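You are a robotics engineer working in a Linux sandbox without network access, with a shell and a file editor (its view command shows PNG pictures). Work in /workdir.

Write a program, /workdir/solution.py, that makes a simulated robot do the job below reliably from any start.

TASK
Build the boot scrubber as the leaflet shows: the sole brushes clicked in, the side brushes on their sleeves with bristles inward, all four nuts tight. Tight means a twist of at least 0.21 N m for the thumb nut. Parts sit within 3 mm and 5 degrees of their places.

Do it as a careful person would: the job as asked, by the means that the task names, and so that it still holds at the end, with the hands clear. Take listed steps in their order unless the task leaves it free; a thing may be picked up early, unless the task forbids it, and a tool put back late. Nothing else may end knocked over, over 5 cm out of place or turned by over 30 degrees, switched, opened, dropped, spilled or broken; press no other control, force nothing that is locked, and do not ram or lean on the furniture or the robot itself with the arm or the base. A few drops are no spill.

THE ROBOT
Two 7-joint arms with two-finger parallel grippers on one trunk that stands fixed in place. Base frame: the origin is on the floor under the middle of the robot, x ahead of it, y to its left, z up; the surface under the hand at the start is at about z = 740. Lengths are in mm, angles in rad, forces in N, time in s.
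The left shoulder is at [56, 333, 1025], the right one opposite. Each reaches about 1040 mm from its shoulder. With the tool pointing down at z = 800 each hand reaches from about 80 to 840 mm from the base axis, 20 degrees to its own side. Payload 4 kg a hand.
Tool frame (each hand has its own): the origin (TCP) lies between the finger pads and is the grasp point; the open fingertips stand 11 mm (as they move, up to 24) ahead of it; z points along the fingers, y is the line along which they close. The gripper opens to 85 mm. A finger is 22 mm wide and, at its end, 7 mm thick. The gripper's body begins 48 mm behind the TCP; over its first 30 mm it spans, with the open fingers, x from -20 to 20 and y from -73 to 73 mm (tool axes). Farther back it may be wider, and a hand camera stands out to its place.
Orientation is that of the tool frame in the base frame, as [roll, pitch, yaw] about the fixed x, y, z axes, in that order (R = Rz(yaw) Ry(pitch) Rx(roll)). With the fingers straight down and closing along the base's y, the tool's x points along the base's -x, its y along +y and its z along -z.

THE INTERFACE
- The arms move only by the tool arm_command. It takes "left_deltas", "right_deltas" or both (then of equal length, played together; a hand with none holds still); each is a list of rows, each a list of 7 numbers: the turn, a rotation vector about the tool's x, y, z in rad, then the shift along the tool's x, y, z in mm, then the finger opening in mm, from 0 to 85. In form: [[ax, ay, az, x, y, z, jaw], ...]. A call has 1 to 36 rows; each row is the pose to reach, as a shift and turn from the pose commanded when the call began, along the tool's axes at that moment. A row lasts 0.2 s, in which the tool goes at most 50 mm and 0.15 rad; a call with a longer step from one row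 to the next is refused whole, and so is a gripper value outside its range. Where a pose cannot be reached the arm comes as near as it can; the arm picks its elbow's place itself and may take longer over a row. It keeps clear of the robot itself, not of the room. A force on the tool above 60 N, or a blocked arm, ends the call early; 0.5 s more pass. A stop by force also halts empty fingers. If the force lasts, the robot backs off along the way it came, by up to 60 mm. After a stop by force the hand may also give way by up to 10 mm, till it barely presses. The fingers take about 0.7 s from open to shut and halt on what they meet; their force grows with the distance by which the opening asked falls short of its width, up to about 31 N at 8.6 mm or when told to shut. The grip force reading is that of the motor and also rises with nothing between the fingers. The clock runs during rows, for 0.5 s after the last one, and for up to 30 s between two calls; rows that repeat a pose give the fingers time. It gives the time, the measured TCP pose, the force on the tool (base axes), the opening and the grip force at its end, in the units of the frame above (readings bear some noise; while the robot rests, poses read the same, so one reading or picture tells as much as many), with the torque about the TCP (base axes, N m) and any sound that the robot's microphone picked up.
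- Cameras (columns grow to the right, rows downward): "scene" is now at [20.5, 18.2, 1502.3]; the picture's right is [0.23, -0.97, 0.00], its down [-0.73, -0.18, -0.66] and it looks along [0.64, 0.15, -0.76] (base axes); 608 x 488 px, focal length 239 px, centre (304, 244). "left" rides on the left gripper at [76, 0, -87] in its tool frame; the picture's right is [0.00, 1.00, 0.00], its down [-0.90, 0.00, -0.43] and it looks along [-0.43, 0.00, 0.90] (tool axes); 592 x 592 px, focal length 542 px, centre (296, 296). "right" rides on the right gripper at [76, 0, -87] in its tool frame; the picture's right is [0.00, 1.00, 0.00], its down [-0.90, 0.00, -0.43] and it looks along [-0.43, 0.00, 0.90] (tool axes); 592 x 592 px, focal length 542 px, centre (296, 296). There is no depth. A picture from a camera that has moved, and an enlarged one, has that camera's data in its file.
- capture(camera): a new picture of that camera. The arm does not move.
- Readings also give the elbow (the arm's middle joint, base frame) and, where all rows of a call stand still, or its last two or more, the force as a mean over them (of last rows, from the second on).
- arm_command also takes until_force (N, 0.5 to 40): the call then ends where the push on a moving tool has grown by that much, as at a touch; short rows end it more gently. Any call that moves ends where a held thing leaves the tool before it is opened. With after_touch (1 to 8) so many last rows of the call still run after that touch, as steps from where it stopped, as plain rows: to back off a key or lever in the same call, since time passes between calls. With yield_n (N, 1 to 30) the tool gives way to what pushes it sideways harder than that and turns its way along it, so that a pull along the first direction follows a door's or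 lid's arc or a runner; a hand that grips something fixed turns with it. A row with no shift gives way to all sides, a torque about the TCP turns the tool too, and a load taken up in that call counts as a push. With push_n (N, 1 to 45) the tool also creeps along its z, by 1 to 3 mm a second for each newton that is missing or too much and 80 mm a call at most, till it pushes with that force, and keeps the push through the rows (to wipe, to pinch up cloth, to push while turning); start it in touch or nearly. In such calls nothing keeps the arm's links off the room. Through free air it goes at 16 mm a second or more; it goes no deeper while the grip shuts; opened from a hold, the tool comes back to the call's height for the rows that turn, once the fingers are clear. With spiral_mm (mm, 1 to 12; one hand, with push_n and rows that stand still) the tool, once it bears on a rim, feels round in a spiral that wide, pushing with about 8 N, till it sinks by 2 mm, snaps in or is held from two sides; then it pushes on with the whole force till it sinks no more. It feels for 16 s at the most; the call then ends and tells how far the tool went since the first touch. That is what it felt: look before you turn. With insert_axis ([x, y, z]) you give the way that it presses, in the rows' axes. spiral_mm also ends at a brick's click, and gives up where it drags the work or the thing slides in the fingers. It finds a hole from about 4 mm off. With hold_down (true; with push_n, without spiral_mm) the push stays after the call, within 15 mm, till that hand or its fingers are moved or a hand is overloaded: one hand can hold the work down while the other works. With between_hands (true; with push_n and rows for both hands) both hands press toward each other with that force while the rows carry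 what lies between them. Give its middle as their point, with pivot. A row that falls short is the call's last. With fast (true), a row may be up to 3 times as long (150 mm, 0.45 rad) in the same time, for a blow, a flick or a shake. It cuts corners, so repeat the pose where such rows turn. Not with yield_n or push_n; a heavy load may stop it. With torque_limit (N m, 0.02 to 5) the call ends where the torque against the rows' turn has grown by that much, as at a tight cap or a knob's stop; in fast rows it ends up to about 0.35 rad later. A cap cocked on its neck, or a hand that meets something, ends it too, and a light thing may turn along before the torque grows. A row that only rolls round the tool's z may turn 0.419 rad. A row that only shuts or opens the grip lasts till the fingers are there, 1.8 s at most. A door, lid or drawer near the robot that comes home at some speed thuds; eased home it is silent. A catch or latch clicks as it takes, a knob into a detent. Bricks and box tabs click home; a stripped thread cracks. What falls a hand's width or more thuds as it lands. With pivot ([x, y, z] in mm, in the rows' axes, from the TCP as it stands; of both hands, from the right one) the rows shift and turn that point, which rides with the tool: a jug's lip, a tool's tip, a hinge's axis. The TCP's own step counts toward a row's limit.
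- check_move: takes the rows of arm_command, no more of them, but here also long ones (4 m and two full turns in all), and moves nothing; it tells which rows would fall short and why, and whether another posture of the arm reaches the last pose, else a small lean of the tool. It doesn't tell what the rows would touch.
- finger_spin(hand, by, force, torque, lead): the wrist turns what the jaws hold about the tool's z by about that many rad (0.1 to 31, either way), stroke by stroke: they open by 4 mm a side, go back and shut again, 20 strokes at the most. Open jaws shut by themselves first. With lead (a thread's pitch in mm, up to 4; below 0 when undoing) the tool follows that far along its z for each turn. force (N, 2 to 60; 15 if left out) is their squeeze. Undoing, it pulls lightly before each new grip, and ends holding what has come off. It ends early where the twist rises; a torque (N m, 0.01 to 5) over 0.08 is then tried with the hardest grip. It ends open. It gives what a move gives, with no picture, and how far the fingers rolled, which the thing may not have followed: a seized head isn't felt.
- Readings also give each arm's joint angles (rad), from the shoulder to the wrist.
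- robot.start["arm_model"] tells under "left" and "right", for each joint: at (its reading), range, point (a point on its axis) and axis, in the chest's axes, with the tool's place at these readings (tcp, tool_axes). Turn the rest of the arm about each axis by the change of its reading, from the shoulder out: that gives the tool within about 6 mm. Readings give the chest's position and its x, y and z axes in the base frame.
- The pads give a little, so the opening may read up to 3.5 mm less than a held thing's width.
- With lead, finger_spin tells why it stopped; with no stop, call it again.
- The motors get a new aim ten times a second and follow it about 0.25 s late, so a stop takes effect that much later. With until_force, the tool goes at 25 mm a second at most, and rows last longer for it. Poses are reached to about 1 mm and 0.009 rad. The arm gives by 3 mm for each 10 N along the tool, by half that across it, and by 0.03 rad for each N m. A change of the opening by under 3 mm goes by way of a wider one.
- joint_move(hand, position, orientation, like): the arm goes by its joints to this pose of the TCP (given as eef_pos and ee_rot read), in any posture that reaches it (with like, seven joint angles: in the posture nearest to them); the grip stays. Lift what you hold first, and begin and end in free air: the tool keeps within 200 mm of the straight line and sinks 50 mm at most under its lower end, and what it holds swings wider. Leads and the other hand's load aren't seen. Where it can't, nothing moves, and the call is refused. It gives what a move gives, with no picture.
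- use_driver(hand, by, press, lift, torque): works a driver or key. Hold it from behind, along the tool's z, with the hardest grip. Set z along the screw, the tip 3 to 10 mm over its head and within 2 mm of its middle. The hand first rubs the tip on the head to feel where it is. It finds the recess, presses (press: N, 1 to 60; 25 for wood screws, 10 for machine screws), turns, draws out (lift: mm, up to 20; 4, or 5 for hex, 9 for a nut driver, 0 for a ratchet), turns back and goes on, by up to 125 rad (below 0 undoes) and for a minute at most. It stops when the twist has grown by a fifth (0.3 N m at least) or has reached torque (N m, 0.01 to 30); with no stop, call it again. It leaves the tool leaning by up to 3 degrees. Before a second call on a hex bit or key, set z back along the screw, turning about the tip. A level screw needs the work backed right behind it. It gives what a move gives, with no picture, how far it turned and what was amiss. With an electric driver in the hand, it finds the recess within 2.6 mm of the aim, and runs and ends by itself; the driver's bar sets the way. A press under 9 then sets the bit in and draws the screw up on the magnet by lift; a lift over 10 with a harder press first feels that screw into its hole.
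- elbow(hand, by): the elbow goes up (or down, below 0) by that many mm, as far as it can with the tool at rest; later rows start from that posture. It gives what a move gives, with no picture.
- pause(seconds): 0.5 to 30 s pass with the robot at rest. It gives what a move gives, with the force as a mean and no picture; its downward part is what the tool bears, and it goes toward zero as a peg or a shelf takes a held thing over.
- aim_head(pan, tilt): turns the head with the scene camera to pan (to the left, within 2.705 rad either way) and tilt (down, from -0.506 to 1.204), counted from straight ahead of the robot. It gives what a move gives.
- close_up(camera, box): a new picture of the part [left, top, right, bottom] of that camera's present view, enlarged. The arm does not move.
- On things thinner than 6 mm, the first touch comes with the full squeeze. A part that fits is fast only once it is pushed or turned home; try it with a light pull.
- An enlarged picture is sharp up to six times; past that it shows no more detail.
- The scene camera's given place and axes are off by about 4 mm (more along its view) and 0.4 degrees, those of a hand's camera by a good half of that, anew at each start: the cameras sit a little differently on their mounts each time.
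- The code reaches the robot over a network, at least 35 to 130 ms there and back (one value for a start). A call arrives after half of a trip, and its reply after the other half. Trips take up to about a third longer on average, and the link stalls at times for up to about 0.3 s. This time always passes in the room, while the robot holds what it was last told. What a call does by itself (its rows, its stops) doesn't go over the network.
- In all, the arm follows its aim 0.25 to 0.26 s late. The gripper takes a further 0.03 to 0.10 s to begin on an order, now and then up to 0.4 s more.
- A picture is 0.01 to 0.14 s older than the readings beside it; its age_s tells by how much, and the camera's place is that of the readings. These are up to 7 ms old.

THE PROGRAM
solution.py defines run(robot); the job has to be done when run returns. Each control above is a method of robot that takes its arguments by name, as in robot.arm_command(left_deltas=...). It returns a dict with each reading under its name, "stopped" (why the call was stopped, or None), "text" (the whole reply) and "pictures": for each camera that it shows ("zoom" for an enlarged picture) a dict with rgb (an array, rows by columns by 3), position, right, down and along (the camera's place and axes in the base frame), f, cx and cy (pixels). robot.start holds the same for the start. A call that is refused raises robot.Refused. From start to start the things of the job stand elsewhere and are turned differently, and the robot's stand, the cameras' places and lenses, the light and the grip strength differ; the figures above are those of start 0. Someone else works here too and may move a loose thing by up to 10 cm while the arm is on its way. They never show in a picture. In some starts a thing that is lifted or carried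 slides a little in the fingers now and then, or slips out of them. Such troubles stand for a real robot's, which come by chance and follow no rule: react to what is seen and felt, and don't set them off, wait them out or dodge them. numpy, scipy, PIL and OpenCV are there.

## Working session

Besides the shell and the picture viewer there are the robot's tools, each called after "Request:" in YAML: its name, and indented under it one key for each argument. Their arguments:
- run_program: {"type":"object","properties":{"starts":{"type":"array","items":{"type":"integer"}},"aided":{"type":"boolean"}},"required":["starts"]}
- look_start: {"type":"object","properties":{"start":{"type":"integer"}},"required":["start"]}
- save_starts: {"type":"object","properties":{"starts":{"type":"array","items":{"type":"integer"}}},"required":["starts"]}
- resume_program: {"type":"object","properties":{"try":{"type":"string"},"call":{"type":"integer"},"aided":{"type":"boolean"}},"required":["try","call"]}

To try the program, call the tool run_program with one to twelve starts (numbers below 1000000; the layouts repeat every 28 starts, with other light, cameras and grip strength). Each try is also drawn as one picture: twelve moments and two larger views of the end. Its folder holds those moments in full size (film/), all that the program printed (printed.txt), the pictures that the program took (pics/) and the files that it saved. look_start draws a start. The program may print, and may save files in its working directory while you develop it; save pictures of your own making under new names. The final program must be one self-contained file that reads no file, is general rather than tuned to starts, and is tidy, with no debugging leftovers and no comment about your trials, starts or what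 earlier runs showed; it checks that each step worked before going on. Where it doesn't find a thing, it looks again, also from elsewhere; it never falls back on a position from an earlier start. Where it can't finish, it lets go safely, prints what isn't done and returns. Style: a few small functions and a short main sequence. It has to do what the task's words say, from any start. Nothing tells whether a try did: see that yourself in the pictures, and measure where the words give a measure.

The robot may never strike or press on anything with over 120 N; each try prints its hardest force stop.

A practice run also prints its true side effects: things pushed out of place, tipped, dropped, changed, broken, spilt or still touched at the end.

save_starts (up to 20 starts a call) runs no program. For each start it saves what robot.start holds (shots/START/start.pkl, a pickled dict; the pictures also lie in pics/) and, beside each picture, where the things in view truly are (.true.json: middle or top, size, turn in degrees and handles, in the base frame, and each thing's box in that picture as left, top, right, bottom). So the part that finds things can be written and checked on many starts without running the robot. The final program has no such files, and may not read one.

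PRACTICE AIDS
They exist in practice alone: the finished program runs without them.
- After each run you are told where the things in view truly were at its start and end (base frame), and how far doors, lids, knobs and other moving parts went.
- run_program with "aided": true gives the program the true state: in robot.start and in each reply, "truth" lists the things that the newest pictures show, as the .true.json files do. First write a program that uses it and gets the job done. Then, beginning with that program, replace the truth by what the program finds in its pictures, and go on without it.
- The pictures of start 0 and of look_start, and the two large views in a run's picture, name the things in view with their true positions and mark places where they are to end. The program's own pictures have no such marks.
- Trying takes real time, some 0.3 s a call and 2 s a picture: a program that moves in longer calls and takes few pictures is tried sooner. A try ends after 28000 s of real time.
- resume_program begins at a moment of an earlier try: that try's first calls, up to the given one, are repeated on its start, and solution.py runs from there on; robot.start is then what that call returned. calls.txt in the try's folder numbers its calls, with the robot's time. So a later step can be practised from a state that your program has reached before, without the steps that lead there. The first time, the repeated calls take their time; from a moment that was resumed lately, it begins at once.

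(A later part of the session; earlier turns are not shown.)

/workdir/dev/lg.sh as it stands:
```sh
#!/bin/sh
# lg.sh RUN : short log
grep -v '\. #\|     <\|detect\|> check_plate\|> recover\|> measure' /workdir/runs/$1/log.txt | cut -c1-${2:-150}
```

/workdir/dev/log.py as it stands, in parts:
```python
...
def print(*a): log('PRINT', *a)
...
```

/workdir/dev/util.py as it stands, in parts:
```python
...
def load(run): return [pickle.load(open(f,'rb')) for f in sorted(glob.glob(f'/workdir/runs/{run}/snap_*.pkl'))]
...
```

```bash
cd /workdir; cat dev/ov.py dev/cmp.py; ls runs/013_start0 | head -20; ls runs/013_start0/film
```

```text
"""ov.py run id... : overlay the logged fits on the views"""
import sys,pickle
exec(''.join(open(f'/workdir/dev/{f}.py').read() for f in('p1_geom','p2_things','p3_vision','p4_arm')))
sys.path.insert(0,'/workdir/dev'); from util import sheet
np.set_printoptions(precision=2,suppress=True,linewidth=200)
KINDS={k.name:k for k in (PLATE,BOARD,LEAFLET,SOLE,SLEEVE,SIDE,NUT)}
def getview(run,i,hand=True):
    d=pickle.load(open(f'/workdir/runs/{run}/v{i:03d}.pkl','rb')); d['rgb']=cv2.imread(f'/workdir/runs/{run}/v{i:03d}.png')[...,::-1].copy()
    v=View(d,d['pose']); v.raw=d['rgb']; v.d=d; v.id=i
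    if hand and d['rgb'].shape[0]==592: v.shade(v.hidden,[apply(d['tool'],grown(s,0.7)) for s in hand_solids(d['width'])[:6]])
    return v
def draw(v,things,k=1.0,im=None):
    if im is None: im=cv2.resize(v.raw,None,fx=k,fy=k,interpolation=cv2.INTER_CUBIC)
    for kind,pose in things:
        m=match_outline(v,kind,pose,0.3)
        if not len(m): continue
        px=v.project(apply(pose,m[:,:3])); g=misses(v,pose,m); tol=1+0.4*v.f/distance(pose,v.pose)
        for p,gg in zip(px,g): cv2.circle(im,tuple(((p+.5)*k-.5).round().astype(int)),1,(0,255,255) if abs(gg)<tol else (255,0,255) if abs(gg)<50 else (0,0,255),-1)
    return im
if __name__=='__main__':
    run=sys.argv[1]; F=pickle.load(open(f'/workdir/runs/{run}/fits.pkl','rb')); ims=[]
    for a in sys.argv[2:]:
        i=int(a); v=getview(run,i); th=[]
        for f in F:
            if i in f['ids'] and (not f['det'] or f['sup']>.5): th.append((KINDS[f['kind']],f['poses'][f['ids'].index(i)]))
        im=draw(v,th); cv2.putText(im,a,(4,16),0,.6,(255,0,0),2); ims.append(im)
    sheet(ims,'ov',min(3,len(ims)))
"""cmp.py run: logged (non-detect) fits against the truth"""
import sys; run=sys.argv[1]; sys.argv=['x']
exec(open('/workdir/dev/ov.py').read().split("if __name__")[0])
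KN={'scrubber plate':'plate','sole brush':'sole brush','spacer sleeve':'sleeve','side brush':'side brush','thumb nut':'nut'}
MID={'plate':(0,0,59.5),'sole brush':(0,0,22.5),'sleeve':(0,0,25),'side brush':(0,0,22),'nut':(0,0,8)}
F=pickle.load(open(f'/workdir/runs/{run}/fits.pkl','rb'))
for f in F:
    if f['det'] or f['kind'] not in MID or f['kind']=='plate': continue
    d=pickle.load(open(f'/workdir/runs/{run}/v{f["ids"][-1]:03d}.pkl','rb')); m=apply(f['poses'][-1],MID[f['kind']])
    T=[t for t in d['truth'] or [] if KN.get(t['name'])==f['kind']]
    if T:
        t=min(T,key=lambda t:np.linalg.norm(t['centre']-m)); print(f['kind'][:6],f['ids'],f"{f['sup']:.2f}",(m-t['centre']).round(1),t['foot_top_z'],t['tilt'],f"tcp {d['tool'][2,3]:.1f}")
calls.txt
film
film.png
fits.pkl
log.txt
pics
printed.txt
solution.py
v001.pkl
v001.png
v002.pkl
v002.png
v003.pkl
v003.png
v004.pkl
v004.png
v005.pkl
v005.png
v006.pkl
v006.png
00_0s.png
01_47s.png
02_74s.png
03_93s.png
04_117s.png
05_159s.png
06_203s.png
07_241s.png
08_302s.png
09_359s.png
10_420s.png
11_487s.png
```

```bash
cd /workdir; python dev/ov.py 013_start0 20 21 38 39 46 49; python - <<'E'
import pickle
for i in (20,21,22,28,38,39,44,45,48):
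    d=pickle.load(open(f'runs/013_start0/v{i:03d}.pkl','rb'))
    print(i,d['width'],[(t['name'][:4],t['centre'],t['tilt']) for t in d['truth'] or [] if 'sole' in t['name']])
E
grep -n '' runs/013_start0/log.txt | awk '$2>150 && $2<165 || $2>345 && $2<356 || $2>400 && $2<410' | cut -c1-210
```

```text
20 45.1 [('sole', [378.0, 351.0, 762.0], 0), ('sole', [484.0, 403.0, 762.0], 0), ('sole', [479.0, 537.0, 762.0], 0)]
21 26.0 [('sole', [378.0, 351.0, 762.0], 0), ('sole', [484.0, 403.0, 762.0], 0), ('sole', [434.0, 104.0, 817.0], 52)]
22 26.0 [('sole', [378.0, 351.0, 762.0], 0), ('sole', [484.0, 403.0, 762.0], 0), ('sole', [374.0, 616.0, 1008.0], 51)]
28 44.9 [('sole', [378.0, 351.0, 762.0], 0), ('sole', [484.0, 403.0, 762.0], 0), ('sole', [713.0, 409.0, 762.0], 0)]
38 45.7 [('sole', [513.0, 325.0, 763.0], 0), ('sole', [566.0, 74.0, 772.0], 0), ('sole', [434.0, 70.0, 772.0], 0)]
39 45.7 [('sole', [457.0, 366.0, 763.0], 0), ('sole', [566.0, 74.0, 772.0], 0), ('sole', [434.0, 70.0, 772.0], 0)]
44 45.7 [('sole', [457.0, 366.0, 763.0], 0), ('sole', [566.0, 74.0, 772.0], 0), ('sole', [434.0, 70.0, 772.0], 0)]
45 45.7 [('sole', [457.0, 366.0, 763.0], 0), ('sole', [566.0, 74.0, 772.0], 0), ('sole', [434.0, 70.0, 772.0], 0)]
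48 12.8 [('sole', [500.0, 72.0, 772.0], 0), ('sole', [566.0, 74.0, 772.0], 0), ('sole', [434.0, 70.0, 772.0], 0)]
91:  151.0  . #83 l arm_c 1  [478.7 536.8 778.5] h-175.8 l[ 0.  -0.1] F [-0.1, 0.6, -0.2] w 31.9 q [-0.6, 0.7, -0.1, 1.8, 0.1, 0.6, 0.3]
92:  153.8  . #84 l arm_c 7  [478.3 535.4 911.7] h-175.8 l[ 0.  -0.1] F [-0.1, -0.2, -0.9] w 31.9 q [-0.6, 0.5, -0.2, 1.6, 0.1, 1.0, 0.3]
93:  154.8 > insert <sole brush [ 0. 66.  9.] y-0.00 t0> <left c0.8 hold [ 0.   0.  38.5] h-0.0 l[0. 0.]>
94:  158.8  . #86 l arm_c 13  [432.3  70.8 912.4] h91.2 l[ 0.2 -0.1] F [0.2, 1.0, 0.0] w 26.0 q [0.2, 0.6, -0.6, 1.7, 0.4, 1.0, 0.6]
95:  161.5  . #88 l arm_c 5  [434.8  69.4 808.5] h91.2 l[ 0. -0.] F [0.8, -4.0, 1.1] w 26.0 q [0.3, 0.7, -0.5, 1.8, 0.5, 0.8, 0.5]
96:  162.6  > check_hold left
97:  162.6     fit sole brush [21] sup 0.00 [0.0, 0.0, 0.0, 0.0, 0.0, 0.0]
98:  162.6     fit sole brush [21] sup 0.00 [0.0, 0.0, 0.0, 0.0, 0.0, 0.0]
99:  162.6      held dev [0. 0. 0.] [0. 0. 0.]
100:  162.6  !! TROUBLE a sole brush has shifted too far in the fingers
101:  162.6 PRINT trouble: a sole brush has shifted too far in the fingers
102:  162.6 > survey
236:  346.4   . #207 l arm_c 16 {'until_force': 3} [512.7 322.  774.3] h179.9 l[8.3 0.1] F [-0.5, -0.5, -0.5] w 32.5 q [0.1, 0.7, -0.0, 1.8, 0.3, 0.6, -0.4] stopped in row 8 (left hand): force
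237:  347.4   . #208 l arm_c 1  [512.6 322.  774.3] h179.9 l[8.3 0.1] F [0.5, 1.5, -0.3] w 51.2 q [0.1, 0.7, -0.0, 1.8, 0.3, 0.6, -0.4]
238:  349.3   . #209 l arm_c 7  [513.7 322.6 899. ] h-180.0 l[7.8 0. ] F [0.2, 0.9, 0.0] w 51.2 q [0.0, 0.5, -0.1, 1.7, 0.2, 1.0, -0.3]
239:  350.4 > take <sole brush [512.82 324.8  740.  ] y-0.00 t0> <left c0.2 hold [ 0.   0.  38.5] h-0.0 l[0. 0.]>
240:  351.4  . #211 l arm_c 2  [512.9 323.8 915.9] h179.8 l[ 0.3 -0.3] F [0.9, -0.7, -0.6] w 45.7 q [-0.1, 0.5, -0.2, 1.7, 0.1, 1.0, -0.1]
241:  352.5    detect sole brush 38 1 [0.98]
242:  354.1  . #214 l arm_c 4  [513.1 325.7 828.8] h179.9 l[-0.2  0.1] F [0.2, 0.4, -0.4] w 45.7 q [-0.1, 0.6, -0.1, 1.8, 0.1, 0.7, -0.1]
243:  355.2    fit sole brush [38, 39] sup 0.00 [-0.008, -0.005, 0.037, 0.0]
244:  355.2  !! TROUBLE a sole brush is not where it was
245:  355.2 PRINT trouble: a sole brush is not where it was
246:  355.2 > survey
286:  400.9  . #245 l arm_c 7  [455.6 366.4 912.8] h-180.0 l[0.4 0.1] F [0.0, -0.2, -0.9] w 32.0 q [-0.1, 0.4, -0.0, 1.9, 0.0, 0.9, 0.1]
287:  402.0 > insert <sole brush [0. 0. 9.] y-0.00 t0> <left c0.9 hold [ 0.   0.  38.5] h-0.0 l[0. 0.]>
288:  405.1  . #247 l arm_c 12  [499.4  72.4 913.3] h91.5 l[-0.   0.3] F [-0.5, -0.4, -0.4] w 32.0 q [0.3, 0.6, -0.4, 1.5, 0.3, 1.1, 0.8]
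289:  407.7  . #249 l arm_c 5  [501.7  71.5 817.9] h91.2 l[ 0.1 -0.2] F [-3.1, 4.0, 18.7] w 0.0 q [0.3, 0.8, -0.4, 1.6, 0.3, 0.9, 0.7] heard: snap
290:  407.7  !! TROUBLE a sole brush slipped from the fingers
291:  407.7 PRINT trouble: a sole brush slipped from the fingers
292:  409.6 . #250 l arm_c 1  [501.9  71.7 818.5] h91.2 l[ 0.1 -0.1] F [0.4, 0.1, 2.1] w 12.8 q [0.3, 0.8, -0.4, 1.6, 0.3, 0.9, 0.7]
293:  409.6 > survey
```

View /workdir/pics/ov.png

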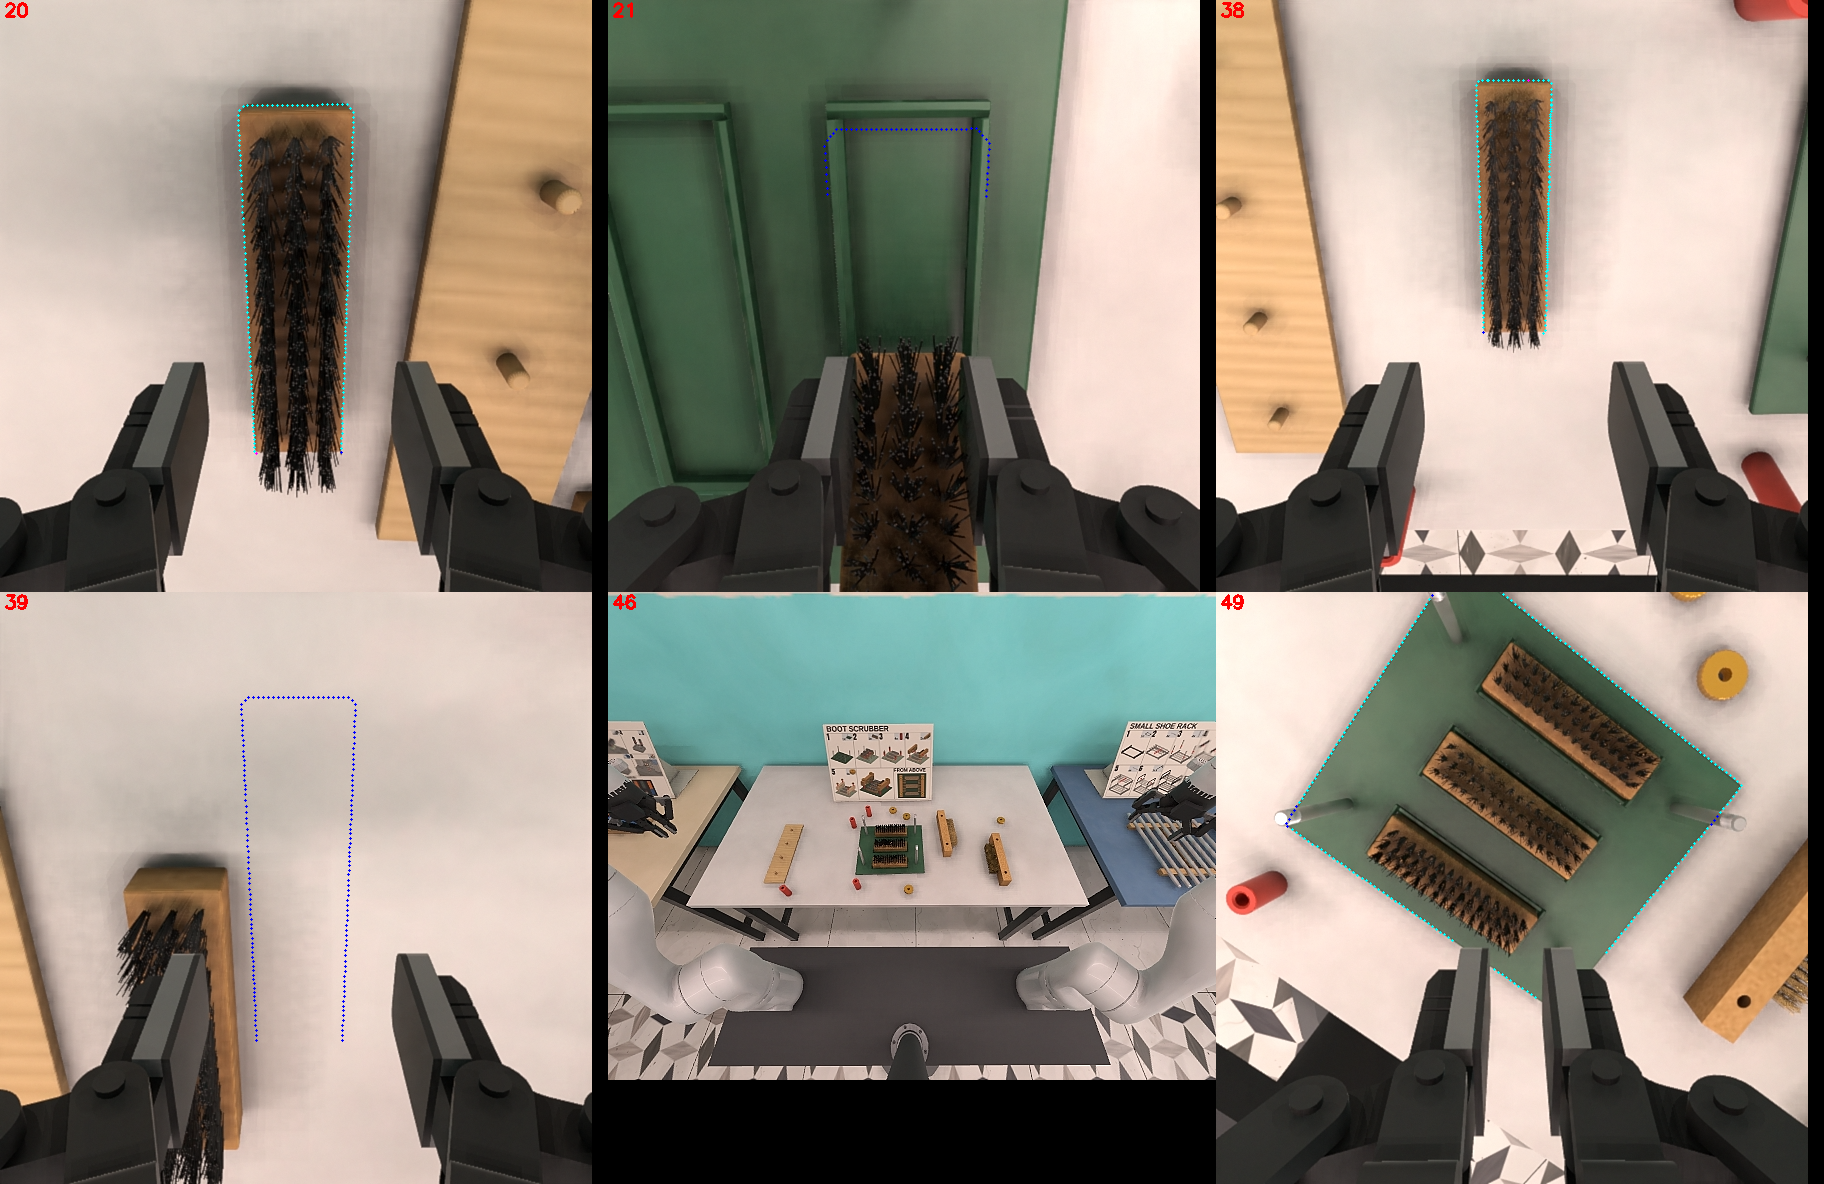

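```bash
cd /workdir; dev/lg.sh 013_start22 130 | awk '$1>300 && $1<520 || $1>840 && $1<1000' | grep -v 'fit plate\|plate \[' ; grep -n '' runs/013_start22/log.txt | awk '$2>345 && $2<360 || $2>430 && $2<456' | cut -c1-230
```

```text
  303.3    fit sole brush [28, 29] sup 0.98 [-0.355, -0.39, 0.874, 0.001]
  314.8 > insert <sole brush [  0. -66.   9.] y-0.00 t0> <left c0.8 hold [ 0.   0.  38.5] h-0.0 l[0. 0.]>
  321.1  > check_hold left
  321.1     fit sole brush [30] sup 0.95 [0.255, -0.234, 1.09, 0.001, -0.003, -0.002]
  321.1      held dev [ 0.25 -0.23  1.09] [ 0.07 -0.19 -0.12]
  330.3 > confirm <sole brush [  0. -66.   9.] y-0.00 t0> left
  332.1    fit sole brush [31] sup 0.98 [0.631, -0.261, 3.615, -0.0]
  332.1 > take <sole brush [751.48 233.96 740.  ] y59.99 t0> <left c1.5 hold [25.   0.  38.5] h-0.0 l[0. 0.]>
  335.9 > relay <sole brush [763.07 250.09 740.1 ] y60.11 t0>
  335.9  > take <sole brush [763.07 250.09 740.1 ] y60.11 t0> <left c0.7 hold [ 0.  -3.3 34.3] h-0.0 l[-8.  0.]>
  338.8 > take <sole brush [753.59 233.36 739.25] y60.18 t0> <left c1.5 hold [25.   0.  38.5] h-0.0 l[0. 0.]>
  343.9    fit sole brush [34, 35] sup 0.99 [-0.004, 0.014, 0.007, 0.0]
  352.5 > insert <sole brush [ 0. 66.  9.] y-0.00 t0> <left c0.8 hold [25.   0.  38.5] h-0.0 l[0. 0.]>
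  359.2  > check_hold left
  359.2     fit sole brush [36] sup 0.25 [-0.0, -0.014, -0.045, 0.0, 0.001, -0.0]
  359.2     fit sole brush [36] sup 0.67 [0.001, -0.089, -0.295, 0.0, -0.003, 0.001]
  359.2      held dev [0. 0. 0.] [0. 0. 0.]
  359.2  !! TROUBLE a sole brush has shifted too far in the fingers
  359.2 PRINT trouble: a sole brush has shifted too far in the fingers
  359.2 > survey
  372.3 extent [ 418.63 -634.17 1015.36  597.26] filled 1
  372.3 > set_down <sole brush [518.63 290.83 740.  ] y150.00 t0> <left c0.3 hold [25.   0.  38.5] h-0.0 l[0. 0.]>
  396.6 > survey
  418.0 extent [ 418.63 -634.17 1015.36  597.26] filled 1
  418.0 > take <sole brush [517.24 295.1  740.  ] y149.94 t0> <left c0.3 hold [ 0.   0.  38.5] h-0.0 l[0. 0.]>
  443.6    fit sole brush [43, 44] sup 0.87 [0.054, -0.082, -1.962, -0.001]
  453.7  . pause stops so far: 1, the hardest at 60 N
  453.7  !! TROUBLE the left arm did not arrive: stopped in row 2 (left hand): the force on the tool passed its limit at 60 N (the
  453.7 PRINT trouble: the left arm did not arrive: stopped in row 2 (left hand): the force on the tool passed its limit at 60 N (
  453.7 > survey
  454.8  . pause stops so far: 1, the hardest at 60 N
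  457.9  . pause stops so far: 1, the hardest at 60 N
  460.1  . pause stops so far: 1, the hardest at 60 N
  463.7  . pause stops so far: 1, the hardest at 60 N
  464.8 extent [ 418.63 -634.17 1015.36  597.26] filled 1
  464.8 > set_down <sole brush [518.63 315.83 740.  ] y150.00 t0> <left c0.3 hold [ 0.   0.  38.5] h-0.0 l[0. 0.]>
  480.0  . pause stops so far: 1, the hardest at 60 N
  482.7  . pause stops so far: 1, the hardest at 60 N
  488.8  . pause stops so far: 1, the hardest at 60 N
  488.8 > survey
  489.9  . pause stops so far: 1, the hardest at 60 N
  492.1  . pause stops so far: 1, the hardest at 60 N
  495.8  . pause stops so far: 1, the hardest at 60 N
  504.1   . pause stops so far: 1, the hardest at 60 N
  509.7   . pause stops so far: 1, the hardest at 60 N
  509.7 extent [ 418.63 -634.17 1015.36  597.26] filled 1
  509.7 > take <sole brush [518.48 319.26 740.  ] y147.69 t0> <left c1.8 hold [ 0.   0.  38.5] h-0.0 l[0. 0.]>
  840.3  . pause stops so far: 1, the hardest at 60 N
  842.2  . pause stops so far: 1, the hardest at 60 N
  842.2  > check_hold right
  842.2     fit side brush [81] sup 1.00 [-0.047, 0.087, 0.215, -0.0, -0.003, -0.002]
  842.2      held dev [-0.05  0.09  0.22] [-0.01 -0.15 -0.11]
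  844.3  . pause stops so far: 1, the hardest at 60 N
  855.8  . pause stops so far: 1, the hardest at 60 N
  855.8 > confirm <side brush [78.  0. 59.] y90.00 t0> right
  858.2  . pause stops so far: 1, the hardest at 60 N
  858.2    fit side brush [82] sup 0.96 [1.185, -0.042, -0.622, 0.004]
  858.2 > take <side brush [614.66 424.23 740.  ] y-21.47 t0> <left c0.8 hold [ 0.   0.  41.8] h180.0 l[0. 0.]>
  859.6  . pause stops so far: 1, the hardest at 60 N
  861.5  . pause stops so far: 1, the hardest at 60 N
  867.5  . pause stops so far: 1, the hardest at 60 N
  871.0  . pause stops so far: 1, the hardest at 60 N
  871.0  !! TROUBLE a side brush is not where it was
  871.0 PRINT trouble: a side brush is not where it was
  871.0 > survey
  873.0  . pause stops so far: 1, the hardest at 60 N
  875.4  . pause stops so far: 1, the hardest at 60 N
  878.9  . pause stops so far: 1, the hardest at 60 N
  886.7   . pause stops so far: 1, the hardest at 60 N
  893.1   . pause stops so far: 1, the hardest at 60 N
  893.1     fit side brush [86] sup 0.00 [0.0, 0.0, 0.0, 0.0]
  893.1     fit side brush [87] sup 0.00 [-0.652, 0.041, -0.085, 0.014]
  893.1 extent [ 418.63 -634.17 1015.36  597.26] filled 8
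  893.1 > search side brush
  901.9  . pause stops so far: 1, the hardest at 60 N
  906.9  . pause stops so far: 1, the hardest at 60 N
  910.5  . pause stops so far: 1, the hardest at 60 N
  914.1  . pause stops so far: 1, the hardest at 60 N
  919.2  . pause stops so far: 1, the hardest at 60 N
  922.6  . pause stops so far: 1, the hardest at 60 N
  925.5  . pause stops so far: 1, the hardest at 60 N
  929.7  . pause stops so far: 1, the hardest at 60 N
  934.1  . pause stops so far: 1, the hardest at 60 N
  934.1 > relay <side brush [501.07   3.1  739.67] y-1.07 t0>
  934.1 PRINT trouble: no hand can get at a side brush
  934.1 > survey
  936.5  . pause stops so far: 1, the hardest at 60 N
  939.7  . pause stops so far: 1, the hardest at 60 N
  945.2  . pause stops so far: 1, the hardest at 60 N
  953.8   . pause stops so far: 1, the hardest at 60 N
  960.2   . pause stops so far: 1, the hardest at 60 N
  960.2     fit side brush [99] sup 0.00 [-0.341, -0.136, -0.051, 0.008]
  960.2     fit side brush [100] sup 0.00 [-0.509, 0.029, -0.058, 0.015]
  960.2 extent [ 418.63 -634.17 1015.36  597.26] filled 8
  960.2 > search side brush
  969.2  . pause stops so far: 1, the hardest at 60 N
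  974.5  . pause stops so far: 1, the hardest at 60 N
  977.4  . pause stops so far: 1, the hardest at 60 N
  980.3  . pause stops so far: 1, the hardest at 60 N
  984.7  . pause stops so far: 1, the hardest at 60 N
  989.0  . pause stops so far: 1, the hardest at 60 N
  992.0  . pause stops so far: 1, the hardest at 60 N
  996.8  . pause stops so far: 1, the hardest at 60 N
203:  348.4  . #199 l arm_c 9 {'until_force': 8} [741.2 211.7 778.1] h-119.7 l[-0.2 -0. ] F [0.3, -1.2, 0.8] w 44.7 q [0.2, 1.2, 0.2, 0.7, -0.2, 1.3, -1.1]
204:  349.4  . #200 l arm_c 1  [741.5 211.7 778.6] h-119.7 l[-0.1  0.4] F [0.1, -0.9, 1.0] w 32.1 q [0.2, 1.2, 0.3, 0.7, -0.2, 1.3, -1.1]
205:  351.4  . #201 l arm_c 7  [741.4 212.6 912.2] h-119.6 l[-0.1  0.3] F [-0.6, -0.2, -1.4] w 32.1 q [0.2, 1.1, 0.3, 0.4, -0.2, 1.6, -1.2]
206:  352.5 > insert <sole brush [ 0. 66.  9.] y-0.00 t0> <left c0.8 hold [25.   0.  38.5] h-0.0 l[0. 0.]>
207:  355.3  . #203 l arm_c 10  [542.9 -76.3 912.4] h176.2 l[-0.3  0. ] F [-0.5, -0.4, -0.7] w 32.1 q [0.7, 0.9, 0.0, 0.9, -0.0, 1.3, -0.6]
208:  358.1  . #205 l arm_c 5  [542.9 -74.9 808.6] h176.3 l[ 0.3 -0.1] F [0.6, 0.1, -0.6] w 32.1 q [0.7, 1.0, 0.0, 1.1, -0.0, 1.1, -0.6]
209:  359.2  > check_hold left
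210:  359.2     fit sole brush [36] sup 0.25 [-0.0, -0.014, -0.045, 0.0, 0.001, -0.0]
211:  359.2     fit sole brush [36] sup 0.67 [0.001, -0.089, -0.295, 0.0, -0.003, 0.001]
212:  359.2      held dev [0. 0. 0.] [0. 0. 0.]
213:  359.2  !! TROUBLE a sole brush has shifted too far in the fingers
214:  359.2 PRINT trouble: a sole brush has shifted too far in the fingers
215:  359.2 > survey
279:  435.4  . #247 r arm_c 20  [ 400.7 -640.7 1000.2] h137.7 l[-0.  -0.5] F [-0.1, -0.2, 0.1] w 51.6 q [-0.8, 0.4, -0.1, 1.5, 0.0, 1.2, -0.0]
280:  439.8  . #249 l arm_c 10  [517.2 297.8 914.8] h149.8 l[ 0.2 -0.2] F [-0.4, 0.4, 0.6] w 44.9 q [0.1, 0.5, 0.1, 1.7, -0.0, 1.0, 0.5]
281:  440.9    detect sole brush 43 1 [0.94]
282:  442.5  . #252 l arm_c 4  [516.  291.3 835.7] h151.8 l[0.1 0.4] F [-0.5, -0.9, -0.2] w 44.9 q [0.2, 0.6, 0.1, 1.8, -0.1, 0.8, 0.5]
283:  443.6    fit sole brush [43, 44] sup 0.87 [0.054, -0.082, -1.962, -0.001]
284:  445.4  . #255 l arm_c 1  [517.6 290.6 825.1] h151.7 l[-0.1  0. ] F [0.3, -0.4, -0.1] w 44.9 q [0.2, 0.6, 0.1, 1.8, -0.1, 0.7, 0.5]
285:  447.2  . #257 l arm_c 1  [516.4 291.9 825.1] h151.8 l[-0.1  0. ] F [1.1, 0.7, -0.1] w 44.9 q [0.1, 0.6, 0.1, 1.8, -0.1, 0.7, 0.5]
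286:  450.7  . #259 l arm_c 9 {'until_force': 8} [517.2 292.7 783.7] h151.7 l[-0.2  0. ] F [0.5, 0.8, 0.8] w 44.9 q [0.1, 0.7, 0.1, 1.8, -0.1, 0.6, 0.5]
287:  451.7  . #260 l arm_c 1  [518.2 293.9 786.2] h151.9 l[ 0.  -0.2] F [-0.7, 1.4, 5.3] w 30.4 q [0.1, 0.7, 0.1, 1.8, -0.1, 0.7, 0.5]
288:  452.6  . #261 l arm_c 7  [517.6 293.6 789.6] h151.8 l[ 0.1 -0.5] F [0.2, -0.4, -0.4] w 25.9 q [0.1, 0.7, 0.1, 1.8, -0.1, 0.7, 0.5] stops so far: 1, the hardest at 60 N stopped in row 2 (left hand): the force on the tool pass
289:  453.7  . pause stops so far: 1, the hardest at 60 N
290:  453.7  !! TROUBLE the left arm did not arrive: stopped in row 2 (left hand): the force on the tool passed its limit at 60 N (the readings are from after the stop); the commanded pose is now the measured one
291:  453.7 PRINT trouble: the left arm did not arrive: stopped in row 2 (left hand): the force on the tool passed its limit at 60 N (the readings are from after the stop); the commanded pose is now the measured one
292:  453.7 > survey
293:  454.8  . pause stops so far: 1, the hardest at 60 N
```

```bash
cd /workdir; dev/lg.sh 013_start4 130 | awk '$1>100' | grep -v 'fit plate\|plate \[' ; grep -n '' runs/013_start4/log.txt | awk '$2>195 && $2<208 || $2>385 && $2<399' | cut -c1-230
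```

```text
  124.3 extent [ 457.71 -646.85 1067.39  601.78] filled 0
  124.3 > bring_plate_near
  124.3  > relay <sole brush [488.66 -18.56 740.  ] y100.65 t0>
  124.3   > take <sole brush [488.66 -18.56 740.  ] y100.65 t0> <left c0.4 hold [ 0.   0.  34.5] h-0.0 l[0. 0.]>
  148.7      fit sole brush [19, 20] sup 0.99 [0.145, -0.268, -0.765, 0.0]
  160.2   > set_down <sole brush [532.71 353.15 740.  ] y-0.00 t0> <left c0.3 hold [ 0.   0.  34.5] h-0.0 l[0. 0.]>
  173.1 > bring_plate_near
  207.4  !! TROUBLE the right arm did not arrive: None
  207.4 PRINT trouble: the right arm did not arrive: None
  207.4 > survey
  230.6 extent [ 457.71 -646.85 1067.39  601.78] filled 0
  230.6 > bring_plate_near
  230.6  > relay <sole brush [616.04 234.29 740.  ] y174.48 t0>
  230.6   > take <sole brush [616.04 234.29 740.  ] y174.48 t0> <left c1.1 hold [ 0.   0.  34.5] h-0.0 l[0. 0.]>
  251.9      fit sole brush [26, 27] sup 0.95 [-0.127, -0.202, -0.739, 0.0]
  260.9   > set_down <sole brush [532.71 353.15 740.  ] y-0.00 t0> <left c0.3 hold [ 0.   0.  34.5] h-0.0 l[0. 0.]>
  272.5 > bring_plate_near
  300.2 > survey
  325.2 extent [ 457.71 -646.85 1067.39  601.78] filled 0
  325.2 > take <sole brush [541.6  323.74 740.  ] y5.17 t0> <left c0.3 hold [ 0.   0.  38.5] h-0.0 l[0. 0.]>
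  337.9 > take <sole brush [540.25 295.44 740.3 ] y4.94 t0> <left c0.3 hold [ 0.   0.  38.5] h-0.0 l[0. 0.]>
  341.3  !! TROUBLE a sole brush is not where it was
  341.3 PRINT trouble: a sole brush is not where it was
  341.3 > survey
  362.6 extent [ 457.71 -646.85 1067.39  601.78] filled 0
  362.6 > relay <sole brush [908.73 210.24 740.  ] y9.14 t0>
  362.6  > take <sole brush [908.73 210.24 740.  ] y9.14 t0> <left c1.1 hold [34.6 -3.  36.3] h1.7 l[-8.2 23.8]>
  379.3     fit sole brush [39, 40] sup 0.99 [0.18, -0.024, -0.372, 0.001]
  390.2  > set_down <sole brush [507.71 303.15 740.  ] y60.00 t0> <left c0.9 hold [34.6 -3.  36.3] h1.7 l[-8.2 23.8]>
  398.4   !! TROUBLE the left arm did not arrive: None
  398.4  !! TROUBLE the left arm did not arrive: None
  398.4 PRINT trouble: the left arm did not arrive: None
  398.4 > survey
  405.1 extent [ 457.71 -646.85 1067.39  601.78] filled 0
  405.1 > set_down <sole brush [507.71 303.15 740.  ] y60.00 t0> <left c0.9 hold [34.6 -3.  36.3] h1.7 l[-8.2 23.8]>
  426.5 > survey
  451.0 extent [ 457.71 -646.85 1067.39  601.78] filled 0
  451.0 > search sole brush
  525.4 > take <sole brush [496.11 306.3  740.09] y62.86 t0> <left c0.3 hold [ 0.   0.  38.5] h-0.0 l[0. 0.]>
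  533.5    fit sole brush [59, 60] sup 0.01 [-0.033, -0.118, 0.8, -0.001]
  533.5  !! TROUBLE a sole brush is not where it was
  533.5 PRINT trouble: a sole brush is not where it was
  533.5 > survey
  557.8 extent [ 457.71 -646.85 1067.39  601.78] filled 0
  557.8 > search sole brush
  633.7 > take <sole brush [495.33 306.15 739.92] y62.85 t0> <left c0.3 hold [ 0.   0.  38.5] h-0.0 l[0. 0.]>
  638.6  !! TROUBLE a sole brush is not where it was
  638.6 PRINT trouble: a sole brush is not where it was
  638.6 PRINT Not done: ['sole brush', 'sole brush', 'sole brush', 'sleeve', 'sleeve', 'sleeve', 'sleeve', 'side brush', 'side bru
  646.2 cpu 113.319342566
107:  195.5  . #104 r arm_c 29 {'until_force': 8} [684.1   8.8 773.7] h-116.1 l[-0.  12.1] F [-0.6, 0.4, 0.3] w 52.4 q [0.4, 1.1, -0.2, 0.9, 0.0, 1.0, 0.7]
108:  196.3  . #105 r arm_c 1  [685.6  10.2 772.9] h-116.1 l[-0.  12.1] F [-0.2, 0.5, -0.4] w 52.4 q [0.4, 1.1, -0.2, 0.9, 0.0, 1.0, 0.7]
109:  198.6  . #107 r arm_c 1  [685.7  11.4 774.4] h-116.0 l[-0.2 11.8] F [0.2, 1.1, 1.1] w 40.8 q [0.4, 1.1, -0.2, 0.9, 0.0, 1.0, 0.7]
110:  202.8  . #108 r arm_c 18 {'until_force': 30} [616.   34.2 774.9] h-116.6 l[-0.9 11.8] F [11.2, -2.2, 0.5] w 40.8 q [0.5, 1.0, -0.2, 1.2, 0.1, 0.8, 0.5]
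111:  204.3  . #109 r arm_c 1  [615.3  34.3 774.9] h-116.5 l[-0.8 11.7] F [-0.4, -0.8, -0.6] w 51.6 q [0.5, 1.0, -0.2, 1.2, 0.1, 0.8, 0.5]
112:  206.3  . #110 r arm_c 7  [608.5  42.4 897.1] h-116.2 l[-0.2 12. ] F [0.7, 0.7, -0.7] w 51.6 q [0.5, 0.8, -0.2, 1.1, 0.0, 1.0, 0.5]
113:  207.4  !! TROUBLE the right arm did not arrive: None
114:  207.4 PRINT trouble: the right arm did not arrive: None
115:  207.4 > survey
252:  385.8   . #211 l arm_c 9 {'until_force': 8} [874.5 206.8 775. ] h-169.5 l[-8.3 23.8] F [0.3, -0.2, 0.1] w 50.9 q [0.2, 1.2, 0.2, 0.7, -0.2, 0.8, -0.3]
253:  387.1   . #212 l arm_c 1  [874.6 206.4 776. ] h-169.1 l[-8.3 23.8] F [0.6, -0.6, 1.3] w 33.0 q [0.2, 1.2, 0.2, 0.7, -0.2, 0.8, -0.3]
254:  389.1   . #213 l arm_c 7  [873.9 207.6 908.5] h-168.9 l[-8.2 23.6] F [0.8, 0.1, -1.2] w 33.0 q [0.2, 1.1, 0.2, 0.5, -0.2, 1.1, -0.3]
255:  390.2  > set_down <sole brush [507.71 303.15 740.  ] y60.00 t0> <left c0.9 hold [34.6 -3.  36.3] h1.7 l[-8.2 23.8]>
256:  394.5   . #215 l arm_c 18  [527.8 331.2 910.4] h61.4 l[-8.1 23.6] F [0.2, -0.2, 0.6] w 33.0 q [-0.4, 0.8, -0.6, 1.3, 0.1, 1.5, 2.0]
257:  397.3   . #217 l arm_c 5  [528.7 327.  833.7] h60.8 l[-7.3 24.2] F [-4.8, -5.9, 23.6] w 33.0 q [-0.4, 0.9, -0.5, 1.3, 0.1, 1.3, 2.0]
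258:  398.4   !! TROUBLE the left arm did not arrive: None
259:  398.4  !! TROUBLE the left arm did not arrive: None
260:  398.4 PRINT trouble: the left arm did not arrive: None
261:  398.4 > survey
```

```bash
cd /workdir; python dev/ov.py 013_start22 32 36 43 44 83 97; cp pics/ov.png pics/ov1.png; python - <<'E'
import pickle
for r,ids in (('22',(32,33,36,43,44,45,83,84)),('4',(21,22,27,28,33,34,35))):
  for i in ids:
    d=pickle.load(open(f'runs/013_start{r}/v{i:03d}.pkl','rb'))
    print(r,i,d['width'],[(t['name'][:4],t['centre'],t['tilt']) for t in d['truth'] or [] if ('sole' if i<80 else 'side') in t['name']])
E
python dev/ov.py 013_start4 16 23 26 30 33 34; grep -A18 '230.6 *fit plate' runs/013_start4/log.txt | cut -c1-120
```

```text
22 32 45.0 [('sole', [792.0, 412.0, 762.0], 0), ('sole', [577.0, 54.0, 772.0], 0), ('sole', [754.0, 233.0, 762.0], 0)]
22 33 50.9 [('sole', [792.0, 412.0, 762.0], 0), ('sole', [577.0, 54.0, 772.0], 0), ('sole', [754.0, 233.0, 762.0], 0)]
22 36 32.1 [('sole', [792.0, 412.0, 762.0], 0), ('sole', [577.0, 54.0, 772.0], 0), ('sole', [567.0, -77.0, 792.0], 1)]
22 43 44.9 [('sole', [792.0, 412.0, 762.0], 0), ('sole', [577.0, 54.0, 772.0], 0), ('sole', [517.0, 291.0, 767.0], 6)]
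22 44 44.9 [('sole', [792.0, 412.0, 762.0], 0), ('sole', [577.0, 54.0, 772.0], 0), ('sole', [517.0, 291.0, 767.0], 6)]
22 45 44.9 [('sole', [792.0, 412.0, 762.0], 0), ('sole', [577.0, 54.0, 772.0], 0), ('sole', [402.0, 641.0, 977.0], 3)]
22 83 69.2 [('side', [593.0, 391.0, 774.0], 7), ('side', [495.0, -7.0, 821.0], 1)]
22 84 69.2 [('side', [593.0, 391.0, 774.0], 7), ('side', [495.0, -7.0, 821.0], 1)]
4 21 52.4 [('sole', [617.0, 233.0, 762.0], 0), ('sole', [908.0, 209.0, 762.0], 0), ('sole', [542.0, 299.0, 759.0], 102)]
4 22 52.4 [('sole', [617.0, 233.0, 762.0], 0), ('sole', [908.0, 209.0, 762.0], 0), ('sole', [542.0, 299.0, 759.0], 102)]
4 27 44.8 [('sole', [617.0, 233.0, 762.0], 0), ('sole', [908.0, 209.0, 762.0], 0), ('sole', [542.0, 299.0, 759.0], 102)]
4 28 52.0 [('sole', [533.0, 334.0, 775.0], 40), ('sole', [908.0, 209.0, 762.0], 0), ('sole', [543.0, 296.0, 758.0], 105)]
4 33 44.8 [('sole', [533.0, 334.0, 775.0], 40), ('sole', [908.0, 209.0, 762.0], 0), ('sole', [543.0, 296.0, 758.0], 105)]
4 34 44.8 [('sole', [533.0, 334.0, 775.0], 40), ('sole', [908.0, 209.0, 762.0], 0), ('sole', [543.0, 296.0, 758.0], 105)]
4 35 44.8 [('sole', [533.0, 334.0, 775.0], 40), ('sole', [908.0, 209.0, 762.0], 0), ('sole', [543.0, 296.0, 758.0], 105)]
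  230.6     fit plate [24, 25] sup 0.95 [0.288, 0.07, -0.0, -0.0]
  230.6      plate [618.33  38.99 740.  ] y63.18 t0
  230.6    fit plate [23] sup 0.96 [-0.0, -0.0, 0.0, 0.397, -0.122, 0.979, -0.001, -0.0, 0.001]
  230.6    detect leaflet 23 1 [0.97]
  230.6    detect peg board 23 0 [0.4, 0.39, 0.36, 0.36, 0.35]
  230.6    detect side brush 23 2 [1.0, 0.99, 0.55, 0.48, 0.37, 0.31, 0.28]
  230.6    detect sole brush 23 2 [1.0, 1.0]
  230.6    detect sleeve 23 4 [1.0, 1.0, 1.0, 0.98, 0.68, 0.6, 0.47, 0.45, 0.45, 0.45, 0.45, 0.42, 0.28]
  230.6    detect nut 23 4 [0.98, 0.94, 0.93, 0.93, 0.43, 0.42]
  230.6     <plate [618.33  38.99 740.  ] y63.18 t0>
  230.6     <leaflet [ 928.16 -141.17  740.01] y-91.22 t63>
  230.6     <side brush [ 560.07 -216.5   740.01] y-19.08 t0>
  230.6     <side brush [ 576.22 -436.17  740.01] y-165.15 t0>
  230.6     <sole brush [909.03 210.5  740.  ] y9.02 t0>
  230.6     <sole brush [616.04 234.29 740.  ] y174.48 t0>
  230.6     <sleeve [544.9  461.75 740.  ] y-11.45 t0>
  230.6     <sleeve [618.14 456.3  740.  ] y-9.50 t0>
  230.6     <sleeve [752.98 219.67 740.  ] y-9.96 t0>
  230.6     <sleeve [707.99 266.48 740.  ] y6.62 t0>
  230.6     <nut [ 727.9  -372.71  740.  ] y2.32 t0>
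  230.6     <nut [ 785.7 -263.1  740. ] y1.34 t0>
```

View /workdir/pics/ov1.png

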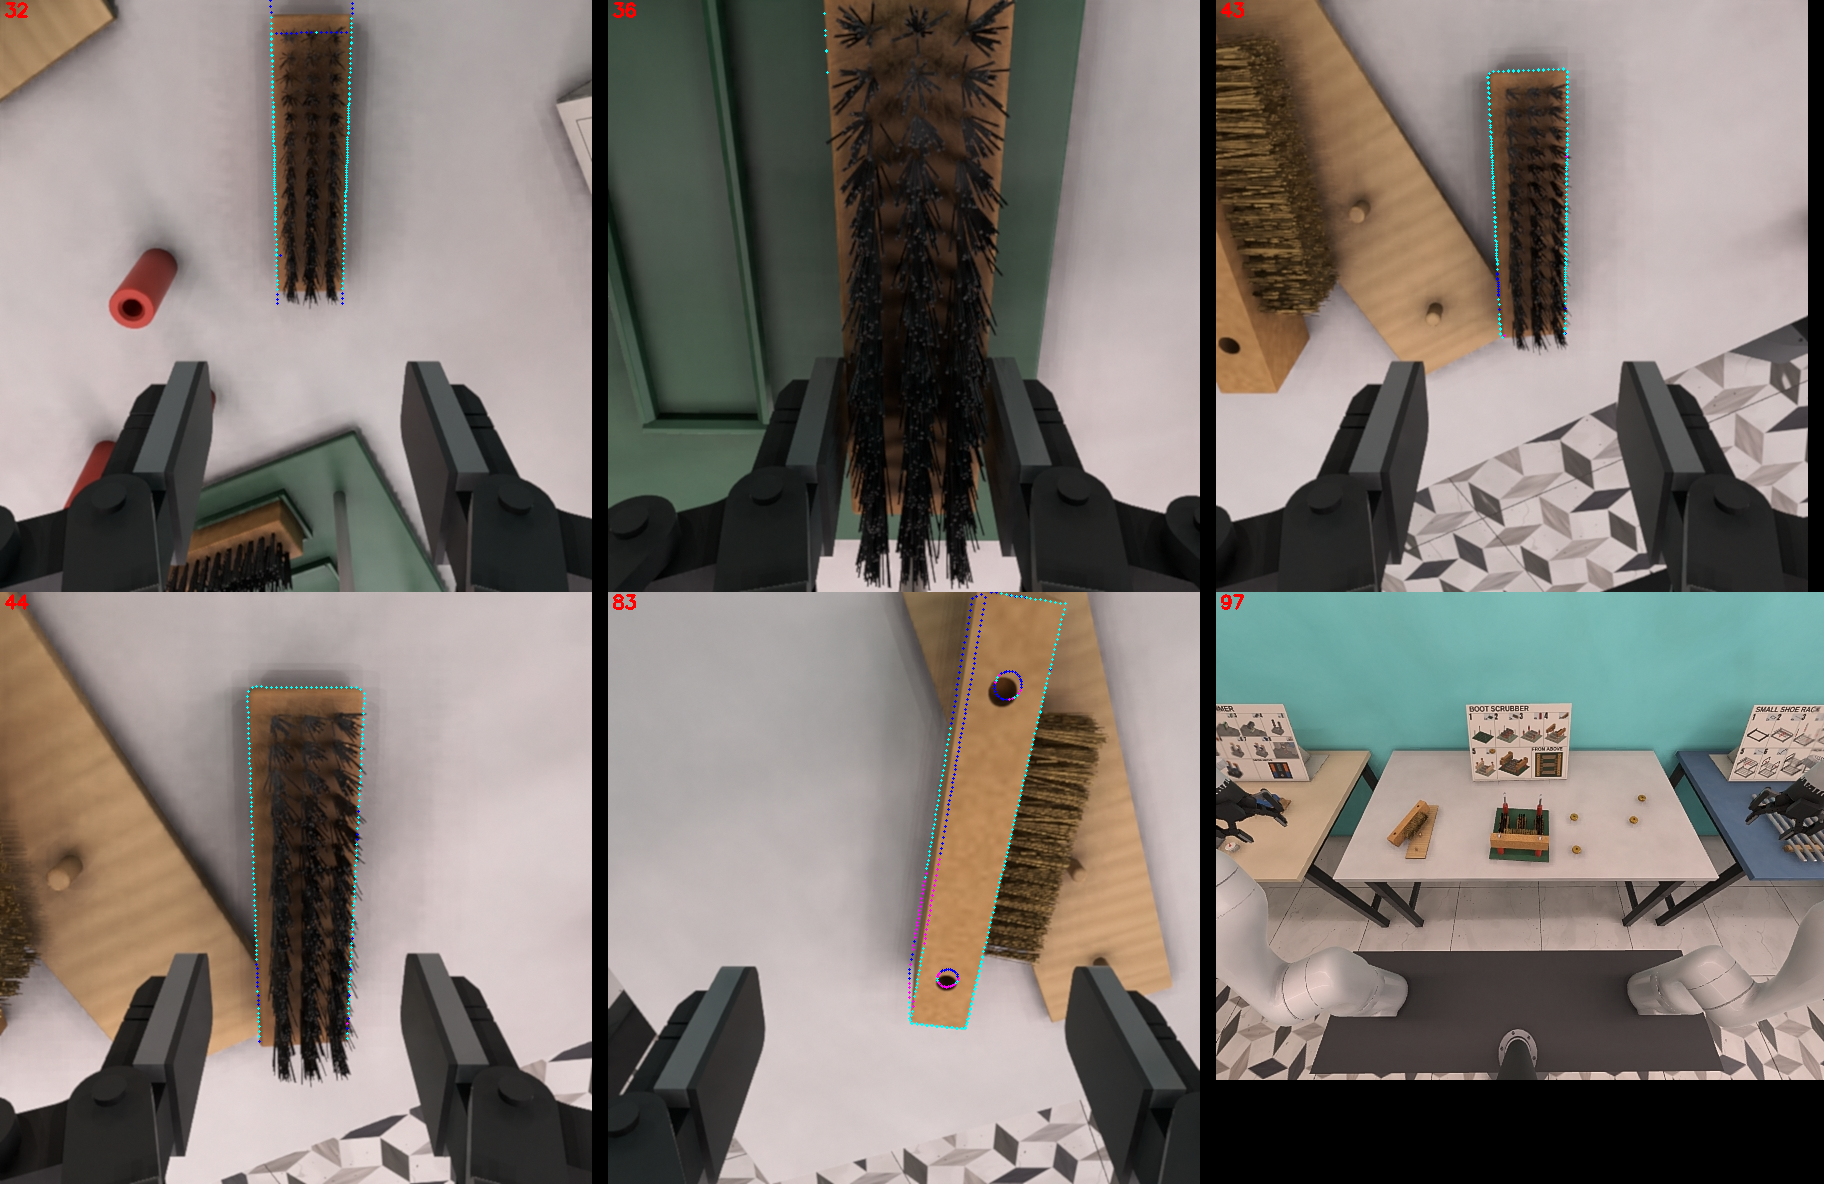

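View /workdir/pics/ov.png

```text
read_image /workdir/pics/ov.png failed: ret.returncode=1, ret.stderr=b'convert: the picture is 4743x2538 pixels; each side may be at most 4096\n'
```

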